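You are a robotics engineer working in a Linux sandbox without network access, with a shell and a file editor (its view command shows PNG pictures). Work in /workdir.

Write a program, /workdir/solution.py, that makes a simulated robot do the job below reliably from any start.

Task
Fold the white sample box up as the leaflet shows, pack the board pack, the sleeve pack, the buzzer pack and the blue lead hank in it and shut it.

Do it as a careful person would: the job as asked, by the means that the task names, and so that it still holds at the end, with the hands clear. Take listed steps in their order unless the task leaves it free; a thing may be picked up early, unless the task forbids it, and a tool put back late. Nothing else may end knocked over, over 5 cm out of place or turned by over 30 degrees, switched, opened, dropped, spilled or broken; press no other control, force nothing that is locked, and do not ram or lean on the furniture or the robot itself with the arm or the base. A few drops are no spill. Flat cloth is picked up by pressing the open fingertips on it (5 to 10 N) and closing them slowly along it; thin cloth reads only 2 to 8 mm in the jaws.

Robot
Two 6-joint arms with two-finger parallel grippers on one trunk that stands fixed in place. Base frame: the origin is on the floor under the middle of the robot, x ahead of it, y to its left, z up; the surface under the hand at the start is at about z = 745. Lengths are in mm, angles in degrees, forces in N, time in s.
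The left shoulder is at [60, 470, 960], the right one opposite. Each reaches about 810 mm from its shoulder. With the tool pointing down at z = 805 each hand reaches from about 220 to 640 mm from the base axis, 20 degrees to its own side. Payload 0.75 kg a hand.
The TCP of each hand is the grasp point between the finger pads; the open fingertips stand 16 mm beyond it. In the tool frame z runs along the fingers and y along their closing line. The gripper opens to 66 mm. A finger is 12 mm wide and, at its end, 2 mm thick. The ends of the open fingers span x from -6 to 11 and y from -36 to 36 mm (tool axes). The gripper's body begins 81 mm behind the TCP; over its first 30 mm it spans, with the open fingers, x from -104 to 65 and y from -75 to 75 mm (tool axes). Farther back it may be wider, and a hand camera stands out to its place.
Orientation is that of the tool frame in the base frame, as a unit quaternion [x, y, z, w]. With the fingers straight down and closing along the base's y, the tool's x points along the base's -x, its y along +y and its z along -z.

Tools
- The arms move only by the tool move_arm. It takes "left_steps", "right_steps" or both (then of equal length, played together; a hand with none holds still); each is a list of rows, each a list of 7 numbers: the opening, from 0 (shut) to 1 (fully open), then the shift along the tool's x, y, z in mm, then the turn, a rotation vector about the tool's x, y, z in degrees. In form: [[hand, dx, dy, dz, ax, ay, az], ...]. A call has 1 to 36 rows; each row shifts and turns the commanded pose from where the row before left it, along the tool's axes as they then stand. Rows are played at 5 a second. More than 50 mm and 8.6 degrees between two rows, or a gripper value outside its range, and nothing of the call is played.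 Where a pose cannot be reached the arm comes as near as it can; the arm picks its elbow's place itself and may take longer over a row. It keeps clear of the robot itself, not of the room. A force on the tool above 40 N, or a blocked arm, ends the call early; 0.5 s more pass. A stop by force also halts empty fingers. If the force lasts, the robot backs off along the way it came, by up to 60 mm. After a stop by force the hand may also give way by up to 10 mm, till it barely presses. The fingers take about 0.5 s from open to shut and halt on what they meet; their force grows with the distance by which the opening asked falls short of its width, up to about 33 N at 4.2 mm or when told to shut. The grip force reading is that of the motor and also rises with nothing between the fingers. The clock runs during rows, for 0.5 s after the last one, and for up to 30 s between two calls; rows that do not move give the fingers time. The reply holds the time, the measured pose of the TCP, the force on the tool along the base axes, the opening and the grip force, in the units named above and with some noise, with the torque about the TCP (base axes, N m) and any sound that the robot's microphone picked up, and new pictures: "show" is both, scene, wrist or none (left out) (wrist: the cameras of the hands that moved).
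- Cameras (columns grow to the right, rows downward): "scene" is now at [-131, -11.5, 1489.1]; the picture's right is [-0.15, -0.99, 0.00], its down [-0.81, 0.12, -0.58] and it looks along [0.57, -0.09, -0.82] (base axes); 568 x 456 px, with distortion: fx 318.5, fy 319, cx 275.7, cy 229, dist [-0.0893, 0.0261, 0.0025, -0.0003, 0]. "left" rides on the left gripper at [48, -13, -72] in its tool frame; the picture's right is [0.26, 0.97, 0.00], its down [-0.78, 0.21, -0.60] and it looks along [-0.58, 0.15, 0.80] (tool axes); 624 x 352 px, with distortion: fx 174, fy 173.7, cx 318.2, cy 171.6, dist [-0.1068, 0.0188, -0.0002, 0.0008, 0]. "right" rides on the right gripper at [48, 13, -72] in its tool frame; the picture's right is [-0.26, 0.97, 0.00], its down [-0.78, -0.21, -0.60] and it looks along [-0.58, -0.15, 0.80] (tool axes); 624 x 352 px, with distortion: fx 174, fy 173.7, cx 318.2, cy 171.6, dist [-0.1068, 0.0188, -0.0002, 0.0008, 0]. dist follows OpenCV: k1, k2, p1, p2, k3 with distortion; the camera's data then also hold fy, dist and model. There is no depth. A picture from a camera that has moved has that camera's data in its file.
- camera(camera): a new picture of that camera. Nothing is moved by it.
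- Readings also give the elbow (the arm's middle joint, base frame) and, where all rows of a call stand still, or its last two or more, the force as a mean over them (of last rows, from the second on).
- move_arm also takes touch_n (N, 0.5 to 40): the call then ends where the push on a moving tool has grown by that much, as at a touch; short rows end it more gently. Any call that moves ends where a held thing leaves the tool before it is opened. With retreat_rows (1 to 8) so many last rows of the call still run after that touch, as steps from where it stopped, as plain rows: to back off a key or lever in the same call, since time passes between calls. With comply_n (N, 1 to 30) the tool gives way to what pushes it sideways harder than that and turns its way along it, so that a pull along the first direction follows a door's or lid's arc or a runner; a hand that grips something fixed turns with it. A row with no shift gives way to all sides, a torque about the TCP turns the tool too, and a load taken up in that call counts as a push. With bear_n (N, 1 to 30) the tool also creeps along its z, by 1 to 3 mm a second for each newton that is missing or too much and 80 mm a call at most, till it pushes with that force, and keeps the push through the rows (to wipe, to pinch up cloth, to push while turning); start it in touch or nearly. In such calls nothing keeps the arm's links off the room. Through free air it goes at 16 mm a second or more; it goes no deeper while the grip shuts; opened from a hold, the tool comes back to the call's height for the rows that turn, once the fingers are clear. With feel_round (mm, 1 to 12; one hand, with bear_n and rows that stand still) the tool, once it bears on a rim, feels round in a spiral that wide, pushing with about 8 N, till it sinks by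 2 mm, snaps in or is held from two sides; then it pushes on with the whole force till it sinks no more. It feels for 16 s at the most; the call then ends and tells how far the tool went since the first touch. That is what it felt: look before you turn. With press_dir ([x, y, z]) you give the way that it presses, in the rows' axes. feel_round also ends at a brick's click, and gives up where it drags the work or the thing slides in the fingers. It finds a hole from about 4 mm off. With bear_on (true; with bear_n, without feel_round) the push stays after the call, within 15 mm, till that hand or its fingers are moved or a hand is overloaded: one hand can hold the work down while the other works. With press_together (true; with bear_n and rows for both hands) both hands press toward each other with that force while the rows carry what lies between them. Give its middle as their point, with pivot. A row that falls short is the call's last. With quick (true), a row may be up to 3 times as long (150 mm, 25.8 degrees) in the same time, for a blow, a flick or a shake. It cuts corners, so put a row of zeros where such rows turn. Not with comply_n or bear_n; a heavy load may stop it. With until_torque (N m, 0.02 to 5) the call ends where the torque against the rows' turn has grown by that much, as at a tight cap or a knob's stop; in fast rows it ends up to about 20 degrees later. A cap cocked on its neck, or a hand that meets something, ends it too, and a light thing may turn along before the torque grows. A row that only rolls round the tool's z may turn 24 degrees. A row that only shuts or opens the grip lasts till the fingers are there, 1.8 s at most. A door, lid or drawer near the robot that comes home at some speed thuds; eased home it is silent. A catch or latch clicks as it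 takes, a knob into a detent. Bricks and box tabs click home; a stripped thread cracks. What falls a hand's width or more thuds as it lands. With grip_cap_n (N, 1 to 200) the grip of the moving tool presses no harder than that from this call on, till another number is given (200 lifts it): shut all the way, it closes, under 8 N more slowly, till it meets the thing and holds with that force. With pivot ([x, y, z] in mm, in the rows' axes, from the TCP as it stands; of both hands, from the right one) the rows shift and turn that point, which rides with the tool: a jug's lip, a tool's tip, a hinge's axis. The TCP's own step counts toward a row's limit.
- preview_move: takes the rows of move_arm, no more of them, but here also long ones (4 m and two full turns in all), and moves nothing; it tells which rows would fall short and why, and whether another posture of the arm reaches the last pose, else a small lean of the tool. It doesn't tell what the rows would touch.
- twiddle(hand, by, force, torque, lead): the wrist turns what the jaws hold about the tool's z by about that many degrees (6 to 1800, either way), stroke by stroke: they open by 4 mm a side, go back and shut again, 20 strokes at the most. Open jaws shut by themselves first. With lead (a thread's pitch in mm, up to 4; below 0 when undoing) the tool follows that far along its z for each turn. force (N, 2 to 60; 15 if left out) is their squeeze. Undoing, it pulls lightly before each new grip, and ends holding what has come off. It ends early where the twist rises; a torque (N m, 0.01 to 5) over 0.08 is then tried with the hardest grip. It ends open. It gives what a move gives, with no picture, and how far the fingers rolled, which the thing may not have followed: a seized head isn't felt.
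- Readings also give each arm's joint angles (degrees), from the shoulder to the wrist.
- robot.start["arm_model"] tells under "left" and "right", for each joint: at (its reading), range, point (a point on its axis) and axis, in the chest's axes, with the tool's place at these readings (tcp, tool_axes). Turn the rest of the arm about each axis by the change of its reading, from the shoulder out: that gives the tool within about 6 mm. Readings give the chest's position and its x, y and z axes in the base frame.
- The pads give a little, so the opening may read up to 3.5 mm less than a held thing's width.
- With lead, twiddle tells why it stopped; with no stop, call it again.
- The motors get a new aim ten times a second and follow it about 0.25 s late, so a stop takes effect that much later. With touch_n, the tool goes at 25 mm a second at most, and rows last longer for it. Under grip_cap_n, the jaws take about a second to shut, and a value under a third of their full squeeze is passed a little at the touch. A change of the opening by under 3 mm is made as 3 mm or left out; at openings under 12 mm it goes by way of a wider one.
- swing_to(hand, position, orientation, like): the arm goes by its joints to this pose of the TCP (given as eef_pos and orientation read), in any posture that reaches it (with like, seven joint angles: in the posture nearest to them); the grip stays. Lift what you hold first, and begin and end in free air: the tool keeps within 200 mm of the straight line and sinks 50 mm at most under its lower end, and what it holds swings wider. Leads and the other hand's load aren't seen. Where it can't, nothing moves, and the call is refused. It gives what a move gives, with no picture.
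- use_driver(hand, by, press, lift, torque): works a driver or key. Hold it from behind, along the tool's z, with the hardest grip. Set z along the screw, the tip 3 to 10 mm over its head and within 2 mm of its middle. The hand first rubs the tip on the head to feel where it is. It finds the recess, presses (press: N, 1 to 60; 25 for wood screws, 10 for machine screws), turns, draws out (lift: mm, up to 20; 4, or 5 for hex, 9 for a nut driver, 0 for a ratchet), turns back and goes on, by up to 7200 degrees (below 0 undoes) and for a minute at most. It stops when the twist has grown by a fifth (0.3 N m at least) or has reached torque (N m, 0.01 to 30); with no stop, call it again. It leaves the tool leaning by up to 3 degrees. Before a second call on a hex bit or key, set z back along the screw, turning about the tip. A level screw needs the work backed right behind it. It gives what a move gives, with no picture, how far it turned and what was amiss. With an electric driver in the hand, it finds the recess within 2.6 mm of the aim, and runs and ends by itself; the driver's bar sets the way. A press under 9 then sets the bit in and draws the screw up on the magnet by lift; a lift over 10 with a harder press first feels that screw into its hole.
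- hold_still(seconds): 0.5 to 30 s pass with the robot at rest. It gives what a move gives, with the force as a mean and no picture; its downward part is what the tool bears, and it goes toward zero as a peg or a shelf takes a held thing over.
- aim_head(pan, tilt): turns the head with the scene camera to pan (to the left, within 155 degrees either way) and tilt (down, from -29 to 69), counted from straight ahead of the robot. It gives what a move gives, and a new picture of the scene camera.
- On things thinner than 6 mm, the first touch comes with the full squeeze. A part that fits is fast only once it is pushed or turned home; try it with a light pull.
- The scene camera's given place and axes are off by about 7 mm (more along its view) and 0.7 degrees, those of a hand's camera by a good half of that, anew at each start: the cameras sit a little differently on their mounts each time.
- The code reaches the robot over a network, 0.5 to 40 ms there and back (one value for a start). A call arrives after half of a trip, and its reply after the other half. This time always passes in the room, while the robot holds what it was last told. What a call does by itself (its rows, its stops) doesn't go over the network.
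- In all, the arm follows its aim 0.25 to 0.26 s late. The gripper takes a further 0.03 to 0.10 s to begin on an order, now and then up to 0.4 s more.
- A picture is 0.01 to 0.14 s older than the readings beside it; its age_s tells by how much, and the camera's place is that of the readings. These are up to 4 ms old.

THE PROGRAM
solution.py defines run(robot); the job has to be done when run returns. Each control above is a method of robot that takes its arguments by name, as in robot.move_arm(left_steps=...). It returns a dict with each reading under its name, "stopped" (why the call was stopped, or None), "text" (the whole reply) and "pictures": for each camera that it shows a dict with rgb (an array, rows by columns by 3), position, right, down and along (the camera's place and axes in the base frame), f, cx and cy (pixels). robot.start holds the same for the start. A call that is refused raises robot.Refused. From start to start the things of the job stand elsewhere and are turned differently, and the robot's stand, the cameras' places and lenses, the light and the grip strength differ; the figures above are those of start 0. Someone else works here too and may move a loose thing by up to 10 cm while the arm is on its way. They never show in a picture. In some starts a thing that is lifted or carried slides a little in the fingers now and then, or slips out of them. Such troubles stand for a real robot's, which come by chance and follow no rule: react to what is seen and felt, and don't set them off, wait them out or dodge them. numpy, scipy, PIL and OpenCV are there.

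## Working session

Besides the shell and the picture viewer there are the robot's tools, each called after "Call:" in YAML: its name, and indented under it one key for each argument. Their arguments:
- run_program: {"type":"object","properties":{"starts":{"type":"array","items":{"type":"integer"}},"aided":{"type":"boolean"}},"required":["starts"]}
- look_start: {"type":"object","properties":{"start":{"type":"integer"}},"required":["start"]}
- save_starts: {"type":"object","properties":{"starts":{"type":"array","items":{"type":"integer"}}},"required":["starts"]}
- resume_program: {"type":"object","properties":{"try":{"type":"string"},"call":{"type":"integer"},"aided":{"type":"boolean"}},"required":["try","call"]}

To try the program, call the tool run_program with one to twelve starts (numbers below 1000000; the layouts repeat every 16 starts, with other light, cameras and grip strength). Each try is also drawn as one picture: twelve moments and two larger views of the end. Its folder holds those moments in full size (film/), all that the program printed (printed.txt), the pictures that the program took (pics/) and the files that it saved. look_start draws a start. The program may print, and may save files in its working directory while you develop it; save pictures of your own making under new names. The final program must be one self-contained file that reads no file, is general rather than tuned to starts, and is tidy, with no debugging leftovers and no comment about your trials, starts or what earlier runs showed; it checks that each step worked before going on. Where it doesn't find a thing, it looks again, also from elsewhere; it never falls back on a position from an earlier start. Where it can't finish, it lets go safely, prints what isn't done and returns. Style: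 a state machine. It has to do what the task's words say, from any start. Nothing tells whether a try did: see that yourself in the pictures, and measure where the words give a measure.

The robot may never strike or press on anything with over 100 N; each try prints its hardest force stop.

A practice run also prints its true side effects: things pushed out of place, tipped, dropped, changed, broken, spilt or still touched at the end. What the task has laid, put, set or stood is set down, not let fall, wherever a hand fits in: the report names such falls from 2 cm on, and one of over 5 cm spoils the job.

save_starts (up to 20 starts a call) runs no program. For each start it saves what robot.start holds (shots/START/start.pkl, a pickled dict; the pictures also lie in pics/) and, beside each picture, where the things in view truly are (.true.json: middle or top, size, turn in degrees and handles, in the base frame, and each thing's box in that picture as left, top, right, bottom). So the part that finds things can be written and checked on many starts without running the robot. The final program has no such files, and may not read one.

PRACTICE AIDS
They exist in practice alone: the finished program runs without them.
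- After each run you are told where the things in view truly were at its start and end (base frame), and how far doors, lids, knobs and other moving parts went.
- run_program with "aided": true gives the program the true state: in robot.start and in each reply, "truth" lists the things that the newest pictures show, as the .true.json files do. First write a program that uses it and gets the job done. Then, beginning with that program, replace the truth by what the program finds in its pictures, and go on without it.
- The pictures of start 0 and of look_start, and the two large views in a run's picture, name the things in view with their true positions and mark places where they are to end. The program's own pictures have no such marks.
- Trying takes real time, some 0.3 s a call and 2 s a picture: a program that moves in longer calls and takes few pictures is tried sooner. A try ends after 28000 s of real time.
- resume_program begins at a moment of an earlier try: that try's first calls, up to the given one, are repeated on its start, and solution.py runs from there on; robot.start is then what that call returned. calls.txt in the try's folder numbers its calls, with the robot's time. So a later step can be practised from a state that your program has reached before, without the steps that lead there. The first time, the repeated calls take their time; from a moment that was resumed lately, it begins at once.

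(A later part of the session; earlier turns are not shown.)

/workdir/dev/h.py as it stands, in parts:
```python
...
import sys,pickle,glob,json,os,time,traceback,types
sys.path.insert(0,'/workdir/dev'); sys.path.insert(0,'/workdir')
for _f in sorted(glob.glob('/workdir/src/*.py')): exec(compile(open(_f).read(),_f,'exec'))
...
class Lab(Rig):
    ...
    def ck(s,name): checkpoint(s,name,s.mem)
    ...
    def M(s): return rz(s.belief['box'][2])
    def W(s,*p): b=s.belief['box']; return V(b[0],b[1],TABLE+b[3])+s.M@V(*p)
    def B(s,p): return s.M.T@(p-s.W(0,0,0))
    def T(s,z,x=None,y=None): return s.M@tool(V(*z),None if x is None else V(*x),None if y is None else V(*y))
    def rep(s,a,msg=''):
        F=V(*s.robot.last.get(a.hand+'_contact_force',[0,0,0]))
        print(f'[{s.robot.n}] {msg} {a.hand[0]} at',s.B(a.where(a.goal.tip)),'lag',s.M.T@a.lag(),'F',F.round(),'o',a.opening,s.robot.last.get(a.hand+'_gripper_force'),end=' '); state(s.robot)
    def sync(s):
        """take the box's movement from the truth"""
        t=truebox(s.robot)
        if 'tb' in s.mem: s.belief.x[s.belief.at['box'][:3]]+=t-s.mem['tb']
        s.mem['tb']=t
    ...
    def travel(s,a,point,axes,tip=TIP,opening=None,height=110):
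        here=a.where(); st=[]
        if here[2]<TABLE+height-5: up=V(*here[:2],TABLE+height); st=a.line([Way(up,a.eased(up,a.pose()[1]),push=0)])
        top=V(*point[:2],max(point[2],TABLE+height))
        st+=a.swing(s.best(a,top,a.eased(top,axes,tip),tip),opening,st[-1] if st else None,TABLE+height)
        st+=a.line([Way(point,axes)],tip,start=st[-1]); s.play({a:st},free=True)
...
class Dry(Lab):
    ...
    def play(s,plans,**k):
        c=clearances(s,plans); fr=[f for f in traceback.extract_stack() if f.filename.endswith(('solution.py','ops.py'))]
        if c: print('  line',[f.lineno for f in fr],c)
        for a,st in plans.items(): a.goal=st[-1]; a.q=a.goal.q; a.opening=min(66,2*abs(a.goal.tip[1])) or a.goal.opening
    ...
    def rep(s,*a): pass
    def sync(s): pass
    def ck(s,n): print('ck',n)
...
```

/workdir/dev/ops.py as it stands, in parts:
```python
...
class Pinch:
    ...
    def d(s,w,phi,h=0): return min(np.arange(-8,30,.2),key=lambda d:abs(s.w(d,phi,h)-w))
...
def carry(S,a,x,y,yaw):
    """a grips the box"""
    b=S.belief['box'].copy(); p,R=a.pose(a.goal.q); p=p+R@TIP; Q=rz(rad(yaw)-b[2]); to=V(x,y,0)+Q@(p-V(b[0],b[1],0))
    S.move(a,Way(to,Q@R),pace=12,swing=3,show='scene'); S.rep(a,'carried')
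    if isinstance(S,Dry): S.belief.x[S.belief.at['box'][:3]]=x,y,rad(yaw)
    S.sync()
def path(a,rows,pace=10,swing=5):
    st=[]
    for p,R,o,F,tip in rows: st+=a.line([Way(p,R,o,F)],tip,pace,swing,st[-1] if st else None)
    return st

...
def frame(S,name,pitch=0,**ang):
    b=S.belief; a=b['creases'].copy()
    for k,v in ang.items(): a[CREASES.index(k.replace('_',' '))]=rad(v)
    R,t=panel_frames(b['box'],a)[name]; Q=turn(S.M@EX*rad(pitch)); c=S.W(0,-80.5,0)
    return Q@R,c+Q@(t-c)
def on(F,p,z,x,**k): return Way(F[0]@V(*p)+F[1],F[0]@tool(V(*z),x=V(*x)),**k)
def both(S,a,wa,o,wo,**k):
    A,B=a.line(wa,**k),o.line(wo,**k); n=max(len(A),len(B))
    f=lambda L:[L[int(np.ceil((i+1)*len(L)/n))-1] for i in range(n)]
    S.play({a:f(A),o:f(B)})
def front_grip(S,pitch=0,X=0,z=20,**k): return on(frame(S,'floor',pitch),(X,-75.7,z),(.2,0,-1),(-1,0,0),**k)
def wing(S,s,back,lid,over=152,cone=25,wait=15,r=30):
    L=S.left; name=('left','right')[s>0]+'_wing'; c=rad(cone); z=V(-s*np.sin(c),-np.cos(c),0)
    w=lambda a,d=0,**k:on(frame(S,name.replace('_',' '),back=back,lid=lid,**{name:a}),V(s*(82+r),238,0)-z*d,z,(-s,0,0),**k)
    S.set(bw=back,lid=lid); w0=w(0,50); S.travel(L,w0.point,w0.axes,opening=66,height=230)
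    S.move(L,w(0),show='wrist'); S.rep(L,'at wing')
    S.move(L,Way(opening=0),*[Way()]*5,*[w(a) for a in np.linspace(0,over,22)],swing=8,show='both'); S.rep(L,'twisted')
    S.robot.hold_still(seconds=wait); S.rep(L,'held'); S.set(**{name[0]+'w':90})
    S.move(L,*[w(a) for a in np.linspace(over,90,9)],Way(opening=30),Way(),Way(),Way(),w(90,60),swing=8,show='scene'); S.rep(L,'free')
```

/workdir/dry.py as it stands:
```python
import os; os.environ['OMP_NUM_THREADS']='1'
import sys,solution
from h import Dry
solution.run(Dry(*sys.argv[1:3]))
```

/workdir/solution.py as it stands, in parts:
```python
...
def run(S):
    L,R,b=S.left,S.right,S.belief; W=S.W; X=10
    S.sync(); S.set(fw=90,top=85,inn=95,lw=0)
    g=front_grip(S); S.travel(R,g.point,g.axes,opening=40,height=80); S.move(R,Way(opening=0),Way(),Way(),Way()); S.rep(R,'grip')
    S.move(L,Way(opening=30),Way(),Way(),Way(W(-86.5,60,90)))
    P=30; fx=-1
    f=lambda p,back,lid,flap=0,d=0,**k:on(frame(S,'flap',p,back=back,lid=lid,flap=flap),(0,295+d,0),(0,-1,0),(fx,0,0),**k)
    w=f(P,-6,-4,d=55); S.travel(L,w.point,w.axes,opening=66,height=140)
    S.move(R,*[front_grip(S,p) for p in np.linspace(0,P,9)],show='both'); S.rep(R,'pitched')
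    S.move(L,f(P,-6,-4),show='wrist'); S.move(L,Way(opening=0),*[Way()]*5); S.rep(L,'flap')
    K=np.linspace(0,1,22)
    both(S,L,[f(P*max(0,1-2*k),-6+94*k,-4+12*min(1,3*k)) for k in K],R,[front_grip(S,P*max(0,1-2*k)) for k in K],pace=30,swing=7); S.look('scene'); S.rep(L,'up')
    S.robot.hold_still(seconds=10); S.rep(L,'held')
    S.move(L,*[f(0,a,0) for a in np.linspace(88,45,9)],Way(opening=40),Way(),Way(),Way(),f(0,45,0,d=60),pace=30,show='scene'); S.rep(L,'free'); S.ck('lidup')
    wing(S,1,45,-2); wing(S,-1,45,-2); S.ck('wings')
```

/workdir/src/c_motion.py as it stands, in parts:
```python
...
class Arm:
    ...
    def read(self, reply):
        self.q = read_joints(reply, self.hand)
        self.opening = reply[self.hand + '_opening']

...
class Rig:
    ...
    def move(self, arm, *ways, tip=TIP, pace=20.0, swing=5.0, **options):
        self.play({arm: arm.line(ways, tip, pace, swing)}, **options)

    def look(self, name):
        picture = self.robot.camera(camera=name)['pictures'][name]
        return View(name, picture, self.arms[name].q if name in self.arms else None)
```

```bash
cd /workdir && python3 - <<'E'
s=open('solution.py').read()
a=s.index("    S.move(L,*[f(0,a,0)")
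s=s[:a]+"""    S.move(L,*[f(0,88-33*k,8+42*k) for k in np.linspace(0,1,8)],pace=30); S.robot.hold_still(seconds=3); S.rep(L,'lid')
    S.move(L,*[f(0,55-7*k,50-28*k) for k in np.linspace(0,1,6)],Way(opening=40),Way(),Way(),Way(),f(0,48,22,d=60),pace=30,show='scene'); S.rep(L,'free'); S.ck('lidup')
    t=S.robot.truth; bw,lid=(t['back wall']['now'],t['lid']['now']) if t else (48,22)
    carry(S,R,365,30,18); wing(S,1,bw,lid); carry(S,R,389,30,-5); wing(S,-1,bw,lid); S.ck('wings')
    g=lambda flap,d=0,back=bw,lid=lid:on(frame(S,'flap',back=back,lid=lid,flap=flap),(0,298+d,0),(0,-1,0),(fx,0,0))
    w=g(0,50); S.travel(L,w.point,w.axes,opening=66,height=250)
    S.move(L,g(0),Way(opening=0),*[Way()]*5); S.rep(L,'flap')
    S.move(L,*[g(110*k,0,bw-18*k,lid-10*k) for k in np.linspace(0,1,16)],swing=8,show='both'); S.rep(L,'creased')
    S.move(L,*[g(110-55*k,0,bw-18+18*k,lid-10+10*k) for k in np.linspace(0,1,9)],Way(opening=40),Way(),Way(),Way(),g(55,50),swing=8,show='scene'); S.rep(L,'free'); S.ck('flap')
"""
open('solution.py','w').write(s)
E
python3 dry.py 036 pressed
```

```text
  line [7] {'l mount-r rail': 9}
ck lidup
  line [20, 160] {'l rail-flap': 1, 'l cam-flap': 12}
  line [20, 162] {'l rail-flap': 2, 'l cam-flap': 12}
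  line [20, 160] {'l rail-flap': 2}
  line [20, 162] {'l rail-flap': 2}
ck wings
  line [24] {'l mount-right wing': 3}
  line [25] {'l mount-right wing': 3}
ck flap
```

Call:
resume_program:
  try: "036_start9"
  call: 122
  aided: true

```text
start 9: the program ran to its end; ended at 513 s after 21 calls; force stops 0; side effects: kit box front is still touched; kit box inner is still touched; picture: runs/037_start9/film.png
truly, at the start (base frame, mm): white sample box middle [397.0, 111.0, 746.0], turned 10.0 degrees; board pack middle [413.0, -224.0, 755.0], turned -66.0 degrees; white sample box inside top [397.0, 112.0, 748.0], turned 10.0 degrees; sleeve pack middle [294.0, -170.0, 754.0], turned -55.0 degrees; buzzer pack middle [607.0, -235.0, 754.0], turned 80.0 degrees; blue lead hank middle [438.0, -137.0, 755.0], turned 149.0 degrees; white sample box left side middle [287.0, 90.0, 746.0], turned to -0.0 degrees (shut 90.0, open 0.0); white sample box left front ear middle [306.0, -13.0, 746.0], turned to -0.0 degrees (shut 90.0, open 0.0); white sample box left back ear middle [268.0, 193.0, 746.0], turned to 0.0 degrees (shut 90.0, open 0.0); white sample box front wall middle [416.0, 8.0, 746.0], turned to -0.0 degrees (shut 90.0, open 0.0); white sample box wall top middle [421.0, -21.0, 746.0], turned to -0.0 degrees (shut 90.0, open 0.0); white sample box inner wall middle [426.0, -49.0, 746.0], turned to -0.0 degrees (shut 90.0, open 0.0); white sample box back wall middle [378.0, 214.0, 746.0], turned to -0.0 degrees (shut 90.0, open 0.0); white sample box right side middle [507.0, 131.0, 746.0], turned to -0.0 degrees (shut 90.0, open 0.0); white sample box left lid wing middle [260.0, 296.0, 746.0], turned to 0.0 degrees (shut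 90.0, open 0.0); white sample box right front ear middle [526.0, 28.0, 746.0], turned to -0.0 degrees (shut 90.0, open 0.0)
truly, at the end (base frame, mm): white sample box middle [386.0, 31.0, 747.0], turned -4.0 degrees; board pack middle [413.0, -224.0, 755.0], turned -66.0 degrees; white sample box inside top [386.0, 33.0, 749.0], turned -4.0 degrees; sleeve pack middle [294.0, -170.0, 754.0], turned -55.0 degrees; buzzer pack middle [607.0, -235.0, 754.0], turned 80.0 degrees; blue lead hank middle [438.0, -137.0, 755.0], turned 149.0 degrees; white sample box inner wall middle [381.0, -41.0, 774.0], turned to 97.3 degrees (shut 90.0, open 0.0); white sample box front wall middle [381.0, -48.0, 773.0], turned to 89.9 degrees (shut 90.0, open 0.0); white sample box wall top middle [381.0, -44.0, 799.0], turned to 83.2 degrees (shut 90.0, open 0.0); white sample box lid flap middle [399.0, 258.0, 909.0], turned to -16.3 degrees (shut 90.0, open 0.0); white sample box left side middle [299.0, 37.0, 772.0], turned to 89.7 degrees (shut 90.0, open 0.0); white sample box right side middle [472.0, 25.0, 774.0], turned to 89.9 degrees (shut 90.0, open 0.0); white sample box lid middle [396.0, 194.0, 839.0], turned to 9.8 degrees (shut 90.0, open 0.0); white sample box right lid wing middle [477.0, 176.0, 854.0], turned to 87.9 degrees (shut 90.0, open 0.0); white sample box left lid wing middle [295.0, 203.0, 841.0], turned to 1.2 degrees (shut 90.0, open 0.0); white sample box left back ear middle [333.0, 112.0, 772.0], turned to 86.1 degrees (shut 90.0, open 0.0)
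truly, parts that move: white sample box left side turns from 90 (shut) to 0 (open) degrees: -0 at the start, -0 to 89.8 on the way, 89.7 at the end; white sample box left front ear turns from 90 (shut) to 0 (open) degrees: -0 at the start, -0 to -0 on the way, -0 at the end; white sample box left back ear turns from 90 (shut) to 0 (open) degrees: 0 at the start, 0 to 86.2 on the way, 86.1 at the end; white sample box front wall turns from 90 (shut) to 0 (open) degrees: -0 at the start, -0 to 90.1 on the way, 89.9 at the end; white sample box wall top turns from 90 (shut) to 0 (open) degrees: -0 at the start, -0 to 83.9 on the way, 83.2 at the end; white sample box inner wall turns from 90 (shut) to 0 (open) degrees: -0 at the start, -0 to 105.5 on the way, 97.3 at the end; white sample box back wall turns from 90 (shut) to 0 (open) degrees: -0 at the start, -1.8 to 88.3 on the way, 44.3 at the end; white sample box right side turns from 90 (shut) to 0 (open) degrees: -0 at the start, -0 to 89.9 on the way, 89.9 at the end
  1.2] F [0. 0. 0.] o 2.0 None | box [390.0, 23.0, 748.0] -1.0 1 ls=89.8 lfe?=89.6 lbe?=85.6 fw=90.0 top=83.8 in=96.8 bw=86.2 rs=89.9 lw=1.3 rfe?=89.6 rbe?=87.6 lid=10.7 flap=-1.0
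[132] held l at [ -0.4  63.8 215.4] lag [ 0.4 -0.3  1.2] F [-6.  8. -1.] o 2.0 27.0 | box [391.0, 23.0, 748.0] -1.0 1 ls=89.8 lfe?=89.6 lbe?=85.6 fw=90.0 top=83.7 in=96.8 bw=88.3 rs=89.9 lw=1.3 rfe?=89.6 rbe?=87.6 lid=8.6 flap=-1.0
[134] lid l at [ -1.7  63.4 211.7] lag [ 1.7  2.3 -9.1] F [-9. 10.  5.] o 2.0 26.8 | box [391.0, 23.0, 747.0] -1.0 0 ls=89.8 lfe?=89.6 lbe?=85.6 fw=89.6 top=83.6 in=96.9 bw=84.6 rs=89.9 lw=1.3 rfe?=89.6 rbe?=87.6 lid=13.9 flap=5.9
[135] free l at [  0.1 189.5 249.6] lag [-0.1  0.7  1.2] F [ 0. -1. -7.] o 39.9 0.0 | box [391.0, 24.0, 747.0] -1.0 0 ls=89.8 lfe?=89.6 lbe=86.2 fw=89.7 top=83.6 in=96.9 bw=41.7 rs=89.9 lw?=1.3 rfe?=89.6 rbe=88.1 lid=13.1 flap=0.6
== checkpoint lidup: call 136 t=479.3
[137] carried r at [  0.6 -63.7  20.4] lag [-1.1  0.2  1.1] F [ -8. -11.   3.] o 8.4 26.8 | box [369.0, 31.0, 747.0] 16.0 0 ls=89.8 lfe?=89.6 lbe=86.1 fw=89.6 top=83.6 in=96.9 bw=40.7 rs=89.9 lw?=1.3 rfe?=89.6 rbe=88.0 lid?=13.1 flap=0.6
[139] at wing l at [111.5 179.  122.6] lag [0.5 0.4 1.1] F [ 2. -0.  5.] o 65.9 0.1 | box [369.0, 32.0, 747.0] 16.0 0 ls=89.8 lfe?=89.6 lbe=86.1 fw=89.6 top=83.5 in=97.0 bw?=40.7 rs=89.9 lw?=1.3 rfe?=89.6 rbe=88.0 lid=12.9 flap=0.6
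[140] twisted l at [ 56.8 169.3 131. ] lag [-1.3 -1.5  0.8] F [10. -7. -4.] o 2.2 27.0 | box [369.0, 33.0, 747.0] 16.0 0 ls=89.8 lfe?=89.6 lbe?=86.1 fw=89.6 top=83.3 in=97.2 bw=43.9 rs=89.9 lw?=1.3 rfe?=89.6 rbe=88.0 lid=7.8 rw=146.7 flap=-32.6
[141] held l at [ 56.8 169.3 131. ] lag [-1.3 -1.5  0.8] F [ 6. -2. -4.] o 2.2 26.6 | box [370.0, 33.0, 748.0] 16.0 1 ls=89.7 lfe?=89.6 lbe?=86.1 fw=89.7 top=83.3 in=97.2 bw=44.3 rs=89.9 lw?=1.3 rfe?=89.6 rbe=88.0 lid=7.0 rw=147.1 flap=-32.4
[142] free l at [ 82.7 165.8 200.3] lag [-0.7 -0.3 -0.3] F [ 0. -0. -7.] o 30.0 0.0 | box [370.0, 33.0, 747.0] 16.0 1 ls=89.7 lfe?=89.6 lbe=86.2 fw=89.6 top=83.2 in=97.3 bw?=44.3 rs=89.9 lw?=1.3 rfe?=89.6 rbe=88.0 lid=9.8 rw=87.9 flap=-16.3
[143] carried r at [ -9.1 -77.   21.2] lag [-0.5 -2.1  0.3] F [ -9. -16.   3.] o 8.4 26.6 | box [386.0, 31.0, 747.0] -4.0 0 ls=89.7 lfe?=89.6 lbe=86.1 fw=89.9 top=83.2 in=97.3 bw?=44.3 rs=89.9 lw=1.2 rfe?=89.6 rbe?=88.0 lid=9.8 rw=87.9 flap=-16.3
TROUBLE the left arm does not reach [266. 246. 906.]
[('h.py', 181), ('solution.py', 20), ('ops.py', 158), ('h.py', 97), ('c_motion.py', 105)]
```

```bash
cd /workdir && cp solution.py dev/exp37.py && python3 - <<'E'
s=open('dev/ops.py').read()
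s=s.replace("def wing(S,s,back,lid,over=152,cone=25,wait=15,r=30):","def wing(S,s,back,lid,P=20,over=155,cone=20,wait=15,r=31):")
s=s.replace("on(frame(S,name.replace('_',' '),back=back,lid=lid,**{name:a}),V(s*(82+r),238,0)-z*d,z,(-s,0,0),**k)","on(frame(S,name.replace('_',' '),P,back=back,lid=lid,**{name:a}),V(s*(82+r),242,0)-z*d,z,(-s,0,0),**k)")
s=s.replace("    S.set(bw=back,lid=lid); w0=w(0,50); S.travel(L,w0.point,w0.axes,opening=66,height=230)","    S.set(bw=back,lid=lid); w0=w(0,50); S.travel(L,w0.point,w0.axes,opening=66,height=240); S.move(S.right,*[front_grip(S,p) for p in np.linspace(0,P,6)])")
s=s.replace("w(90,60),swing=8,show='scene'); S.rep(L,'free')","w(90,60),swing=8,show='scene'); S.rep(L,'free'); S.move(S.right,*[front_grip(S,p) for p in np.linspace(P,0,6)])")
open('dev/ops.py','w').write(s)
E
cat > solution.py <<'E'
import sys; sys.path.insert(0,'/workdir/dev')
from ops import *
@guard
def run(S):
    L,R,b=S.left,S.right,S.belief; W=S.W; fx=-1
    bw,lid=44,13
    carry(S,R,365,30,18); wing(S,1,bw,lid); carry(S,R,389,30,-5); wing(S,-1,bw,lid); S.ck('wings')
    bw=42
    g=lambda flap,d=0,back=bw,lid=lid:on(frame(S,'flap',back=back,lid=lid,flap=flap),(0,298+d,0),(0,-1,0),(fx,0,0))
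    w=g(0,50); S.travel(L,w.point,w.axes,opening=66,height=250)
    S.move(L,g(0),Way(opening=0),*[Way()]*5); S.rep(L,'flap')
    S.move(L,*[g(110*k,0,bw-12*k,lid) for k in np.linspace(0,1,16)],swing=8,show='both'); S.rep(L,'creased')
    S.move(L,*[g(110-55*k,0,bw-12+12*k,lid) for k in np.linspace(0,1,9)],Way(opening=40),Way(),Way(),Way(),g(55,50),swing=8,show='scene'); S.rep(L,'free'); S.ck('flap')
E
python3 dry.py 037 lidup
```

```text
ck wings
ck flap
```

Call:
resume_program:
  try: "037_start9"
  call: 136
  aided: true

```text
start 9: the program ran to its end; ended at 571 s after 22 calls; force stops 0; side effects: kit box front is still touched; kit box inner is still touched; picture: runs/038_start9/film.png
truly, at the start (base frame, mm): white sample box middle [397.0, 111.0, 746.0], turned 10.0 degrees; board pack middle [413.0, -224.0, 755.0], turned -66.0 degrees; white sample box inside top [397.0, 112.0, 748.0], turned 10.0 degrees; sleeve pack middle [294.0, -170.0, 754.0], turned -55.0 degrees; buzzer pack middle [607.0, -235.0, 754.0], turned 80.0 degrees; blue lead hank middle [438.0, -137.0, 755.0], turned 149.0 degrees; white sample box left side middle [287.0, 90.0, 746.0], turned to -0.0 degrees (shut 90.0, open 0.0); white sample box left front ear middle [306.0, -13.0, 746.0], turned to -0.0 degrees (shut 90.0, open 0.0); white sample box left back ear middle [268.0, 193.0, 746.0], turned to 0.0 degrees (shut 90.0, open 0.0); white sample box front wall middle [416.0, 8.0, 746.0], turned to -0.0 degrees (shut 90.0, open 0.0); white sample box wall top middle [421.0, -21.0, 746.0], turned to -0.0 degrees (shut 90.0, open 0.0); white sample box inner wall middle [426.0, -49.0, 746.0], turned to -0.0 degrees (shut 90.0, open 0.0);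 white sample box back wall middle [378.0, 214.0, 746.0], turned to -0.0 degrees (shut 90.0, open 0.0); white sample box right side middle [507.0, 131.0, 746.0], turned to -0.0 degrees (shut 90.0, open 0.0); white sample box left lid wing middle [260.0, 296.0, 746.0], turned to 0.0 degrees (shut 90.0, open 0.0); white sample box right front ear middle [526.0, 28.0, 746.0], turned to -0.0 degrees (shut 90.0, open 0.0)
truly, at the end (base frame, mm): white sample box middle [392.0, 35.0, 747.0], turned -5.0 degrees; board pack middle [413.0, -224.0, 755.0], turned -66.0 degrees; white sample box inside top [392.0, 36.0, 748.0], turned -5.0 degrees; sleeve pack middle [294.0, -170.0, 754.0], turned -55.0 degrees; buzzer pack middle [607.0, -235.0, 754.0], turned 80.0 degrees; blue lead hank middle [438.0, -137.0, 755.0], turned 149.0 degrees; white sample box inner wall middle [386.0, -38.0, 774.0], turned to 98.5 degrees (shut 90.0, open 0.0); white sample box front wall middle [386.0, -44.0, 773.0], turned to 89.6 degrees (shut 90.0, open 0.0); white sample box wall top middle [386.0, -41.0, 799.0], turned to 81.9 degrees (shut 90.0, open 0.0); white sample box lid flap middle [408.0, 231.0, 921.0], turned to 53.6 degrees (shut 90.0, open 0.0); white sample box left side middle [306.0, 42.0, 773.0], turned to 89.7 degrees (shut 90.0, open 0.0); white sample box right side middle [478.0, 28.0, 772.0], turned to 89.8 degrees (shut 90.0, open 0.0); white sample box lid middle [405.0, 195.0, 841.0], turned to 13.2 degrees (shut 90.0, open 0.0); white sample box left lid wing middle [322.0, 187.0, 855.0], turned to 88.7 degrees (shut 90.0, open 0.0); white sample box right lid wing middle [487.0, 174.0, 854.0], turned to 85.4 degrees (shut 90.0, open 0.0); white sample box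 left back ear middle [341.0, 117.0, 772.0], turned to 86.1 degrees (shut 90.0, open 0.0)
truly, parts that move: white sample box left side turns from 90 (shut) to 0 (open) degrees: -0 at the start, -0 to 89.8 on the way, 89.7 at the end; white sample box left front ear turns from 90 (shut) to 0 (open) degrees: -0 at the start, -0 to 89.6 on the way, 89.6 at the end; white sample box left back ear turns from 90 (shut) to 0 (open) degrees: 0 at the start, 0 to 86.9 on the way, 86.1 at the end; white sample box front wall turns from 90 (shut) to 0 (open) degrees: -0 at the start, -0 to 90.1 on the way, 89.6 at the end; white sample box wall top turns from 90 (shut) to 0 (open) degrees: -0 at the start, -0 to 83.9 on the way, 81.9 at the end; white sample box inner wall turns from 90 (shut) to 0 (open) degrees: -0 at the start, -0 to 98.6 on the way, 98.5 at the end; white sample box back wall turns from 90 (shut) to 0 (open) degrees: -0 at the start, -1.8 to 88.3 on the way, 42.3 at the end; white sample box right side turns from 90 (shut) to 0 (open) degrees: -0 at the start, -0 to 89.9 on the way, 89.8 at the end
5.6] lag [-8.  -4.7 -1.7] F [ 8. -3. -0.] o 3.4 27.3 | box [374.0, 27.0, 776.0] 14.0 18 ls=89.7 lfe?=89.6 lbe=86.9 fw=89.6 top=82.9 in=97.6 bw?=40.9 rs=89.9 lw?=1.3 rfe?=89.6 rbe=88.0 lid=3.6 rw=143.2 flap=-12.2
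[143] free l at [ 82.4  80.2 276.1] lag [-0.4 -1.2  1.4] F [-15.  16.  -9.] o 30.0 0.2 | box [374.0, 27.0, 776.0] 14.0 18 ls=89.7 lfe?=89.6 lbe=86.7 fw=89.6 top=82.6 in=97.9 bw?=40.9 rs=89.9 lw?=1.3 rfe?=89.6 rbe=88.0 lid=10.7 rw=85.5 flap=-1.4
[145] carried r at [ -6.9 -78.4  23.3] lag [-1.6 -0.7 -1.8] F [ -9. -15.   4.] o 8.4 27.3 | box [390.0, 31.0, 749.0] -5.0 2 ls=89.7 lfe?=89.6 lbe=86.1 fw=89.7 top=82.6 in=97.9 bw=41.3 rs=89.9 lw?=1.3 rfe?=89.6 rbe=88.0 lid?=10.7 rw=85.4 flap=-1.4
[148] at wing l at [-112.2  117.5  212.3] lag [-0.8 -1.  -1.4] F [-0. -2.  5.] o 65.9 0.0 | box [390.0, 27.0, 773.0] -4.0 19 ls=89.7 lfe?=89.6 lbe=86.0 fw=89.6 top=82.6 in=97.9 bw?=41.3 rs=89.9 lw=1.2 rfe?=89.6 rbe=88.0 lid=10.7 rw?=85.4 flap=-1.4
[149] twisted l at [-55.7 102.7 214.5] lag [ 1.8  1.  -0.6] F [  8. -10.   1.] o 2.4 27.2 | box [390.0, 26.0, 773.0] -3.0 19 ls=89.7 lfe=89.6 lbe?=86.0 fw=89.6 top=82.1 in=98.3 bw?=41.3 rs=89.9 lw=147.6 rfe?=89.6 rbe?=88.0 lid=8.0 rw=85.4 flap=-15.2
[150] held l at [-55.7 102.7 214.5] lag [ 1.8  1.  -0.6] F [ 5. -4. -1.] o 2.4 26.7 | box [390.0, 26.0, 775.0] -2.0 19 ls=89.7 lfe=89.6 lbe?=86.0 fw=89.6 top=82.1 in=98.4 bw?=41.3 rs=89.8 lw=148.5 rfe?=89.6 rbe?=88.0 lid=7.5 rw=85.4 flap=-14.4
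[151] free l at [-80.8  79.5 277.2] lag [-1.2 -0.6  0.3] F [-9. 13. -6.] o 30.0 0.0 | box [391.0, 27.0, 775.0] -4.0 19 ls=89.7 lfe=89.6 lbe=86.5 fw=89.6 top=81.9 in=98.6 bw?=41.3 rs=89.8 lw=88.8 rfe?=89.6 rbe?=88.0 lid=12.9 rw?=85.4 flap=-3.9
== checkpoint wings: call 153 t=554.6
[155] flap l at [  1.  213.7 173. ] lag [-1.  -0.4  0.2] F [-2.  2.  5.] o 2.0 27.3 | box [391.0, 35.0, 748.0] -5.0 1 ls=89.7 lfe=89.6 lbe?=86.2 fw=89.9 top=81.9 in=98.6 bw?=42.3 rs=89.8 lw=88.7 rfe?=89.6 rbe?=88.0 lid=13.4 rw=85.4 flap=-1.7
[156] creased l at [  0.1 214.8 139.8] lag [-0.1 -0.9 -2.7] F [-11.  16.   5.] o 2.0 26.3 | box [392.0, 35.0, 747.0] -5.0 1 ls=89.7 lfe?=89.6 lbe=85.8 fw=89.8 top=81.9 in=98.5 bw?=42.3 rs=89.8 lw=88.7 rfe?=89.6 rbe?=88.0 lid=18.7 rw=85.4 flap=106.5
[157] free l at [  0.5 177.8 222.3] lag [-0.5  0.3  0.3] F [-11.  11.  -3.] o 39.9 0.0 | box [392.0, 35.0, 747.0] -5.0 0 ls=89.7 lfe?=89.6 lbe=86.1 fw=89.6 top=81.9 in=98.5 bw?=42.3 rs=89.8 lw=88.7 rfe?=89.6 rbe?=88.0 lid=13.2 rw=85.4 flap=53.6
== checkpoint flap: call 158 t=570.5
```

```bash
cd /workdir && cp solution.py dev/exp38.py
cat >> dev/ops.py <<'E'

def lidpush(S,be,la,F=0,FA=0,back=0):
    b,a=rad(be),rad(be+la); H=V(79+51.2*np.cos(b),1.5+51.2*np.sin(b)); d=V(np.cos(a),np.sin(a)); n=V(d[1],-d[0])
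    A=V(79+32*np.cos(b)+1.5*np.sin(b),1.5+32*np.sin(b)-1.5*np.cos(b))
    s=min(np.arange(40,70,.25),key=lambda s:abs(norm(H+d*s+1.5*n-A)-66)); B=H+d*s+1.5*n
    g=max(rad(28),np.arctan2(A[0]-B[0],B[1]-A[1])); z=V(-np.cos(g),-np.sin(g)); c=B+33*V(np.sin(g),-np.cos(g))-z*back
    return Way(S.W(0,*c),S.T((0,*z),x=(-1,0,0)),66,S.M@V(0,*(-n*F-V(FA,0))))
def shut(S):
    L,R,b=S.left,S.right,S.belief; W=S.W
    lean=lambda g:S.T((0,np.sin(rad(g)),-np.cos(rad(g))),x=(-1,0,0))
    S.move(R,Way(opening=30),Way(),Way(),Way(W(0,-76,75)),Way(W(0,-100,60),lean(45),0),Way(),Way(W(0,-90,44)),Way(W(0,-82,44)),pace=10); S.rep(R,'stop')
    w=lidpush(S,42,13,back=70); S.travel(L,V(*w.point[:2],TABLE+240)+S.M@V(0,60,0),w.axes,opening=66,height=240)
    S.move(L,Way(w.point+S.M@V(0,60,0)),w,lidpush(S,42,13,back=5),free=True); S.rep(L,'behind')
    S.move(L,*[lidpush(S,42+48*k,13+22*k,2*k) for k in np.linspace(0,1,12)],show='both'); S.rep(L,'35')
    S.move(L,*[lidpush(S,90,l,3,1.5) for l in np.linspace(35,60,8)],show='both'); S.rep(L,'60')
    S.move(R,Way(W(0,-125,44)),Way(W(0,-125,112)),pace=15,show='both'); S.rep(R,'before flap')
    def flap(la,ab,r,F):
        a=rad(90+la); h=V(79+148*np.cos(a),52.7+148*np.sin(a)); d=V(np.cos(rad(ab)),np.sin(rad(ab))); n=V(d[1],-d[0])
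        return Way(W(0,*(h+d*r+3*n)),push=S.M@V(0,*(-n*F)))
    S.move(R,*[flap(60,ab,r,F) for ab,r,F in ((200,34,0),(215,32,1),(230,30,2),(245,28,3),(258,27,3))],pace=6,show='both'); S.rep(R,'flap')
    K=np.linspace(0,1,10)
    both(S,L,[lidpush(S,90,60+20*k,3,3) for k in K],R,[flap(60+20*k,258+20*min(1,1.5*k),27-11*k,3) for k in K]); S.look('scene'); S.look('right'); S.rep(R,'tucked')
    S.move(R,Way(W(0,-95,70),push=0),Way(W(0,-90,105),lean(10)),Way(W(0,-64,92)),pace=10,show='both'); S.rep(R,'above')
    both(S,L,[lidpush(S,90,80+10*k,2,3) for k in K],R,[Way(W(0,-62-3*k,80-26*k),push=V(0,0,-3-2*k)) for k in K]); S.look('scene'); S.rep(R,'down')
    S.robot.hold_still(seconds=25); S.rep(R,'held')
    S.move(L,lidpush(S,90,90),lidpush(S,90,90,back=60),pace=10); S.rep(L,'left off')
    S.move(R,Way(push=0),Way(W(0,-66,120)),pace=10,show='both'); S.rep(R,'off')
    S.robot.hold_still(seconds=20); S.look('scene'); S.rep(R,'end')
E
cat > solution.py <<'E'
import sys; sys.path.insert(0,'/workdir/dev')
from ops import *
@guard
def run(S):
    S.sync(); S.set(bw=42); shut(S); S.ck('shut')
E
python3 dry.py 038 flap
```

```text
  line [5, 175] {'l rail-flap': 13}
  line [5, 176] {'l rail-flap': 2, 'l cam-lid': 1, 'l mount-lid': 2, 'l mount-right wing': 0, 'l rail-lid': 2, 'l body-lid': 2}
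  line [5, 177] {'l rail-lid': 2, 'l cam-lid': 5, 'l mount-right wing': 0, 'l body-lid': 2, 'l fore-flap': 7, 'l body-flap': 3}
  line [5, 184, 153] {'l rail-lid': 2, 'l mount-right wing': 1, 'l body-flap': 2, 'l fore-flap': 1}
  line [5, 186, 153] {'l rail-lid': 2, 'l mount-right wing': 6, 'l rail-r rail': 11}
  line [5, 188] {'l rail-lid': 14, 'l rail-r rail': 11, 'l rail-flap': 9}
ck shut
```

```bash
cd /workdir && ls && cat solution.py && wc -l src/*.py dev/*.py
```

```text
__pycache__
dev
dry.py
mont.py
pics
runs
shots
show.py
solution.py
src
start0
v
import sys; sys.path.insert(0,'/workdir/dev')
from ops import *
@guard
def run(S):
    S.sync(); S.set(bw=42); shut(S); S.ck('shut')
  115 src/a_base.py
  248 src/b_model.py
  163 src/c_motion.py
  128 dev/arm.py
   58 dev/calib.py
    9 dev/cam.py
   20 dev/exp20.py
   26 dev/exp23.py
    7 dev/exp25.py
   29 dev/exp31.py
   25 dev/exp37.py
   13 dev/exp38.py
   43 dev/fit1.py
   27 dev/fit2.py
   13 dev/fit3.py
  183 dev/h.py
   30 dev/kin.py
  190 dev/ops.py
   15 dev/plot.py
   19 dev/t1.py
   29 dev/t2.py
   37 dev/t3.py
   31 dev/t4.py
   17 dev/t5.py
   25 dev/t6.py
   27 dev/t7.py
   27 dev/t8.py
   30 dev/t9.py
   18 dev/vis.py
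 1602 total
```

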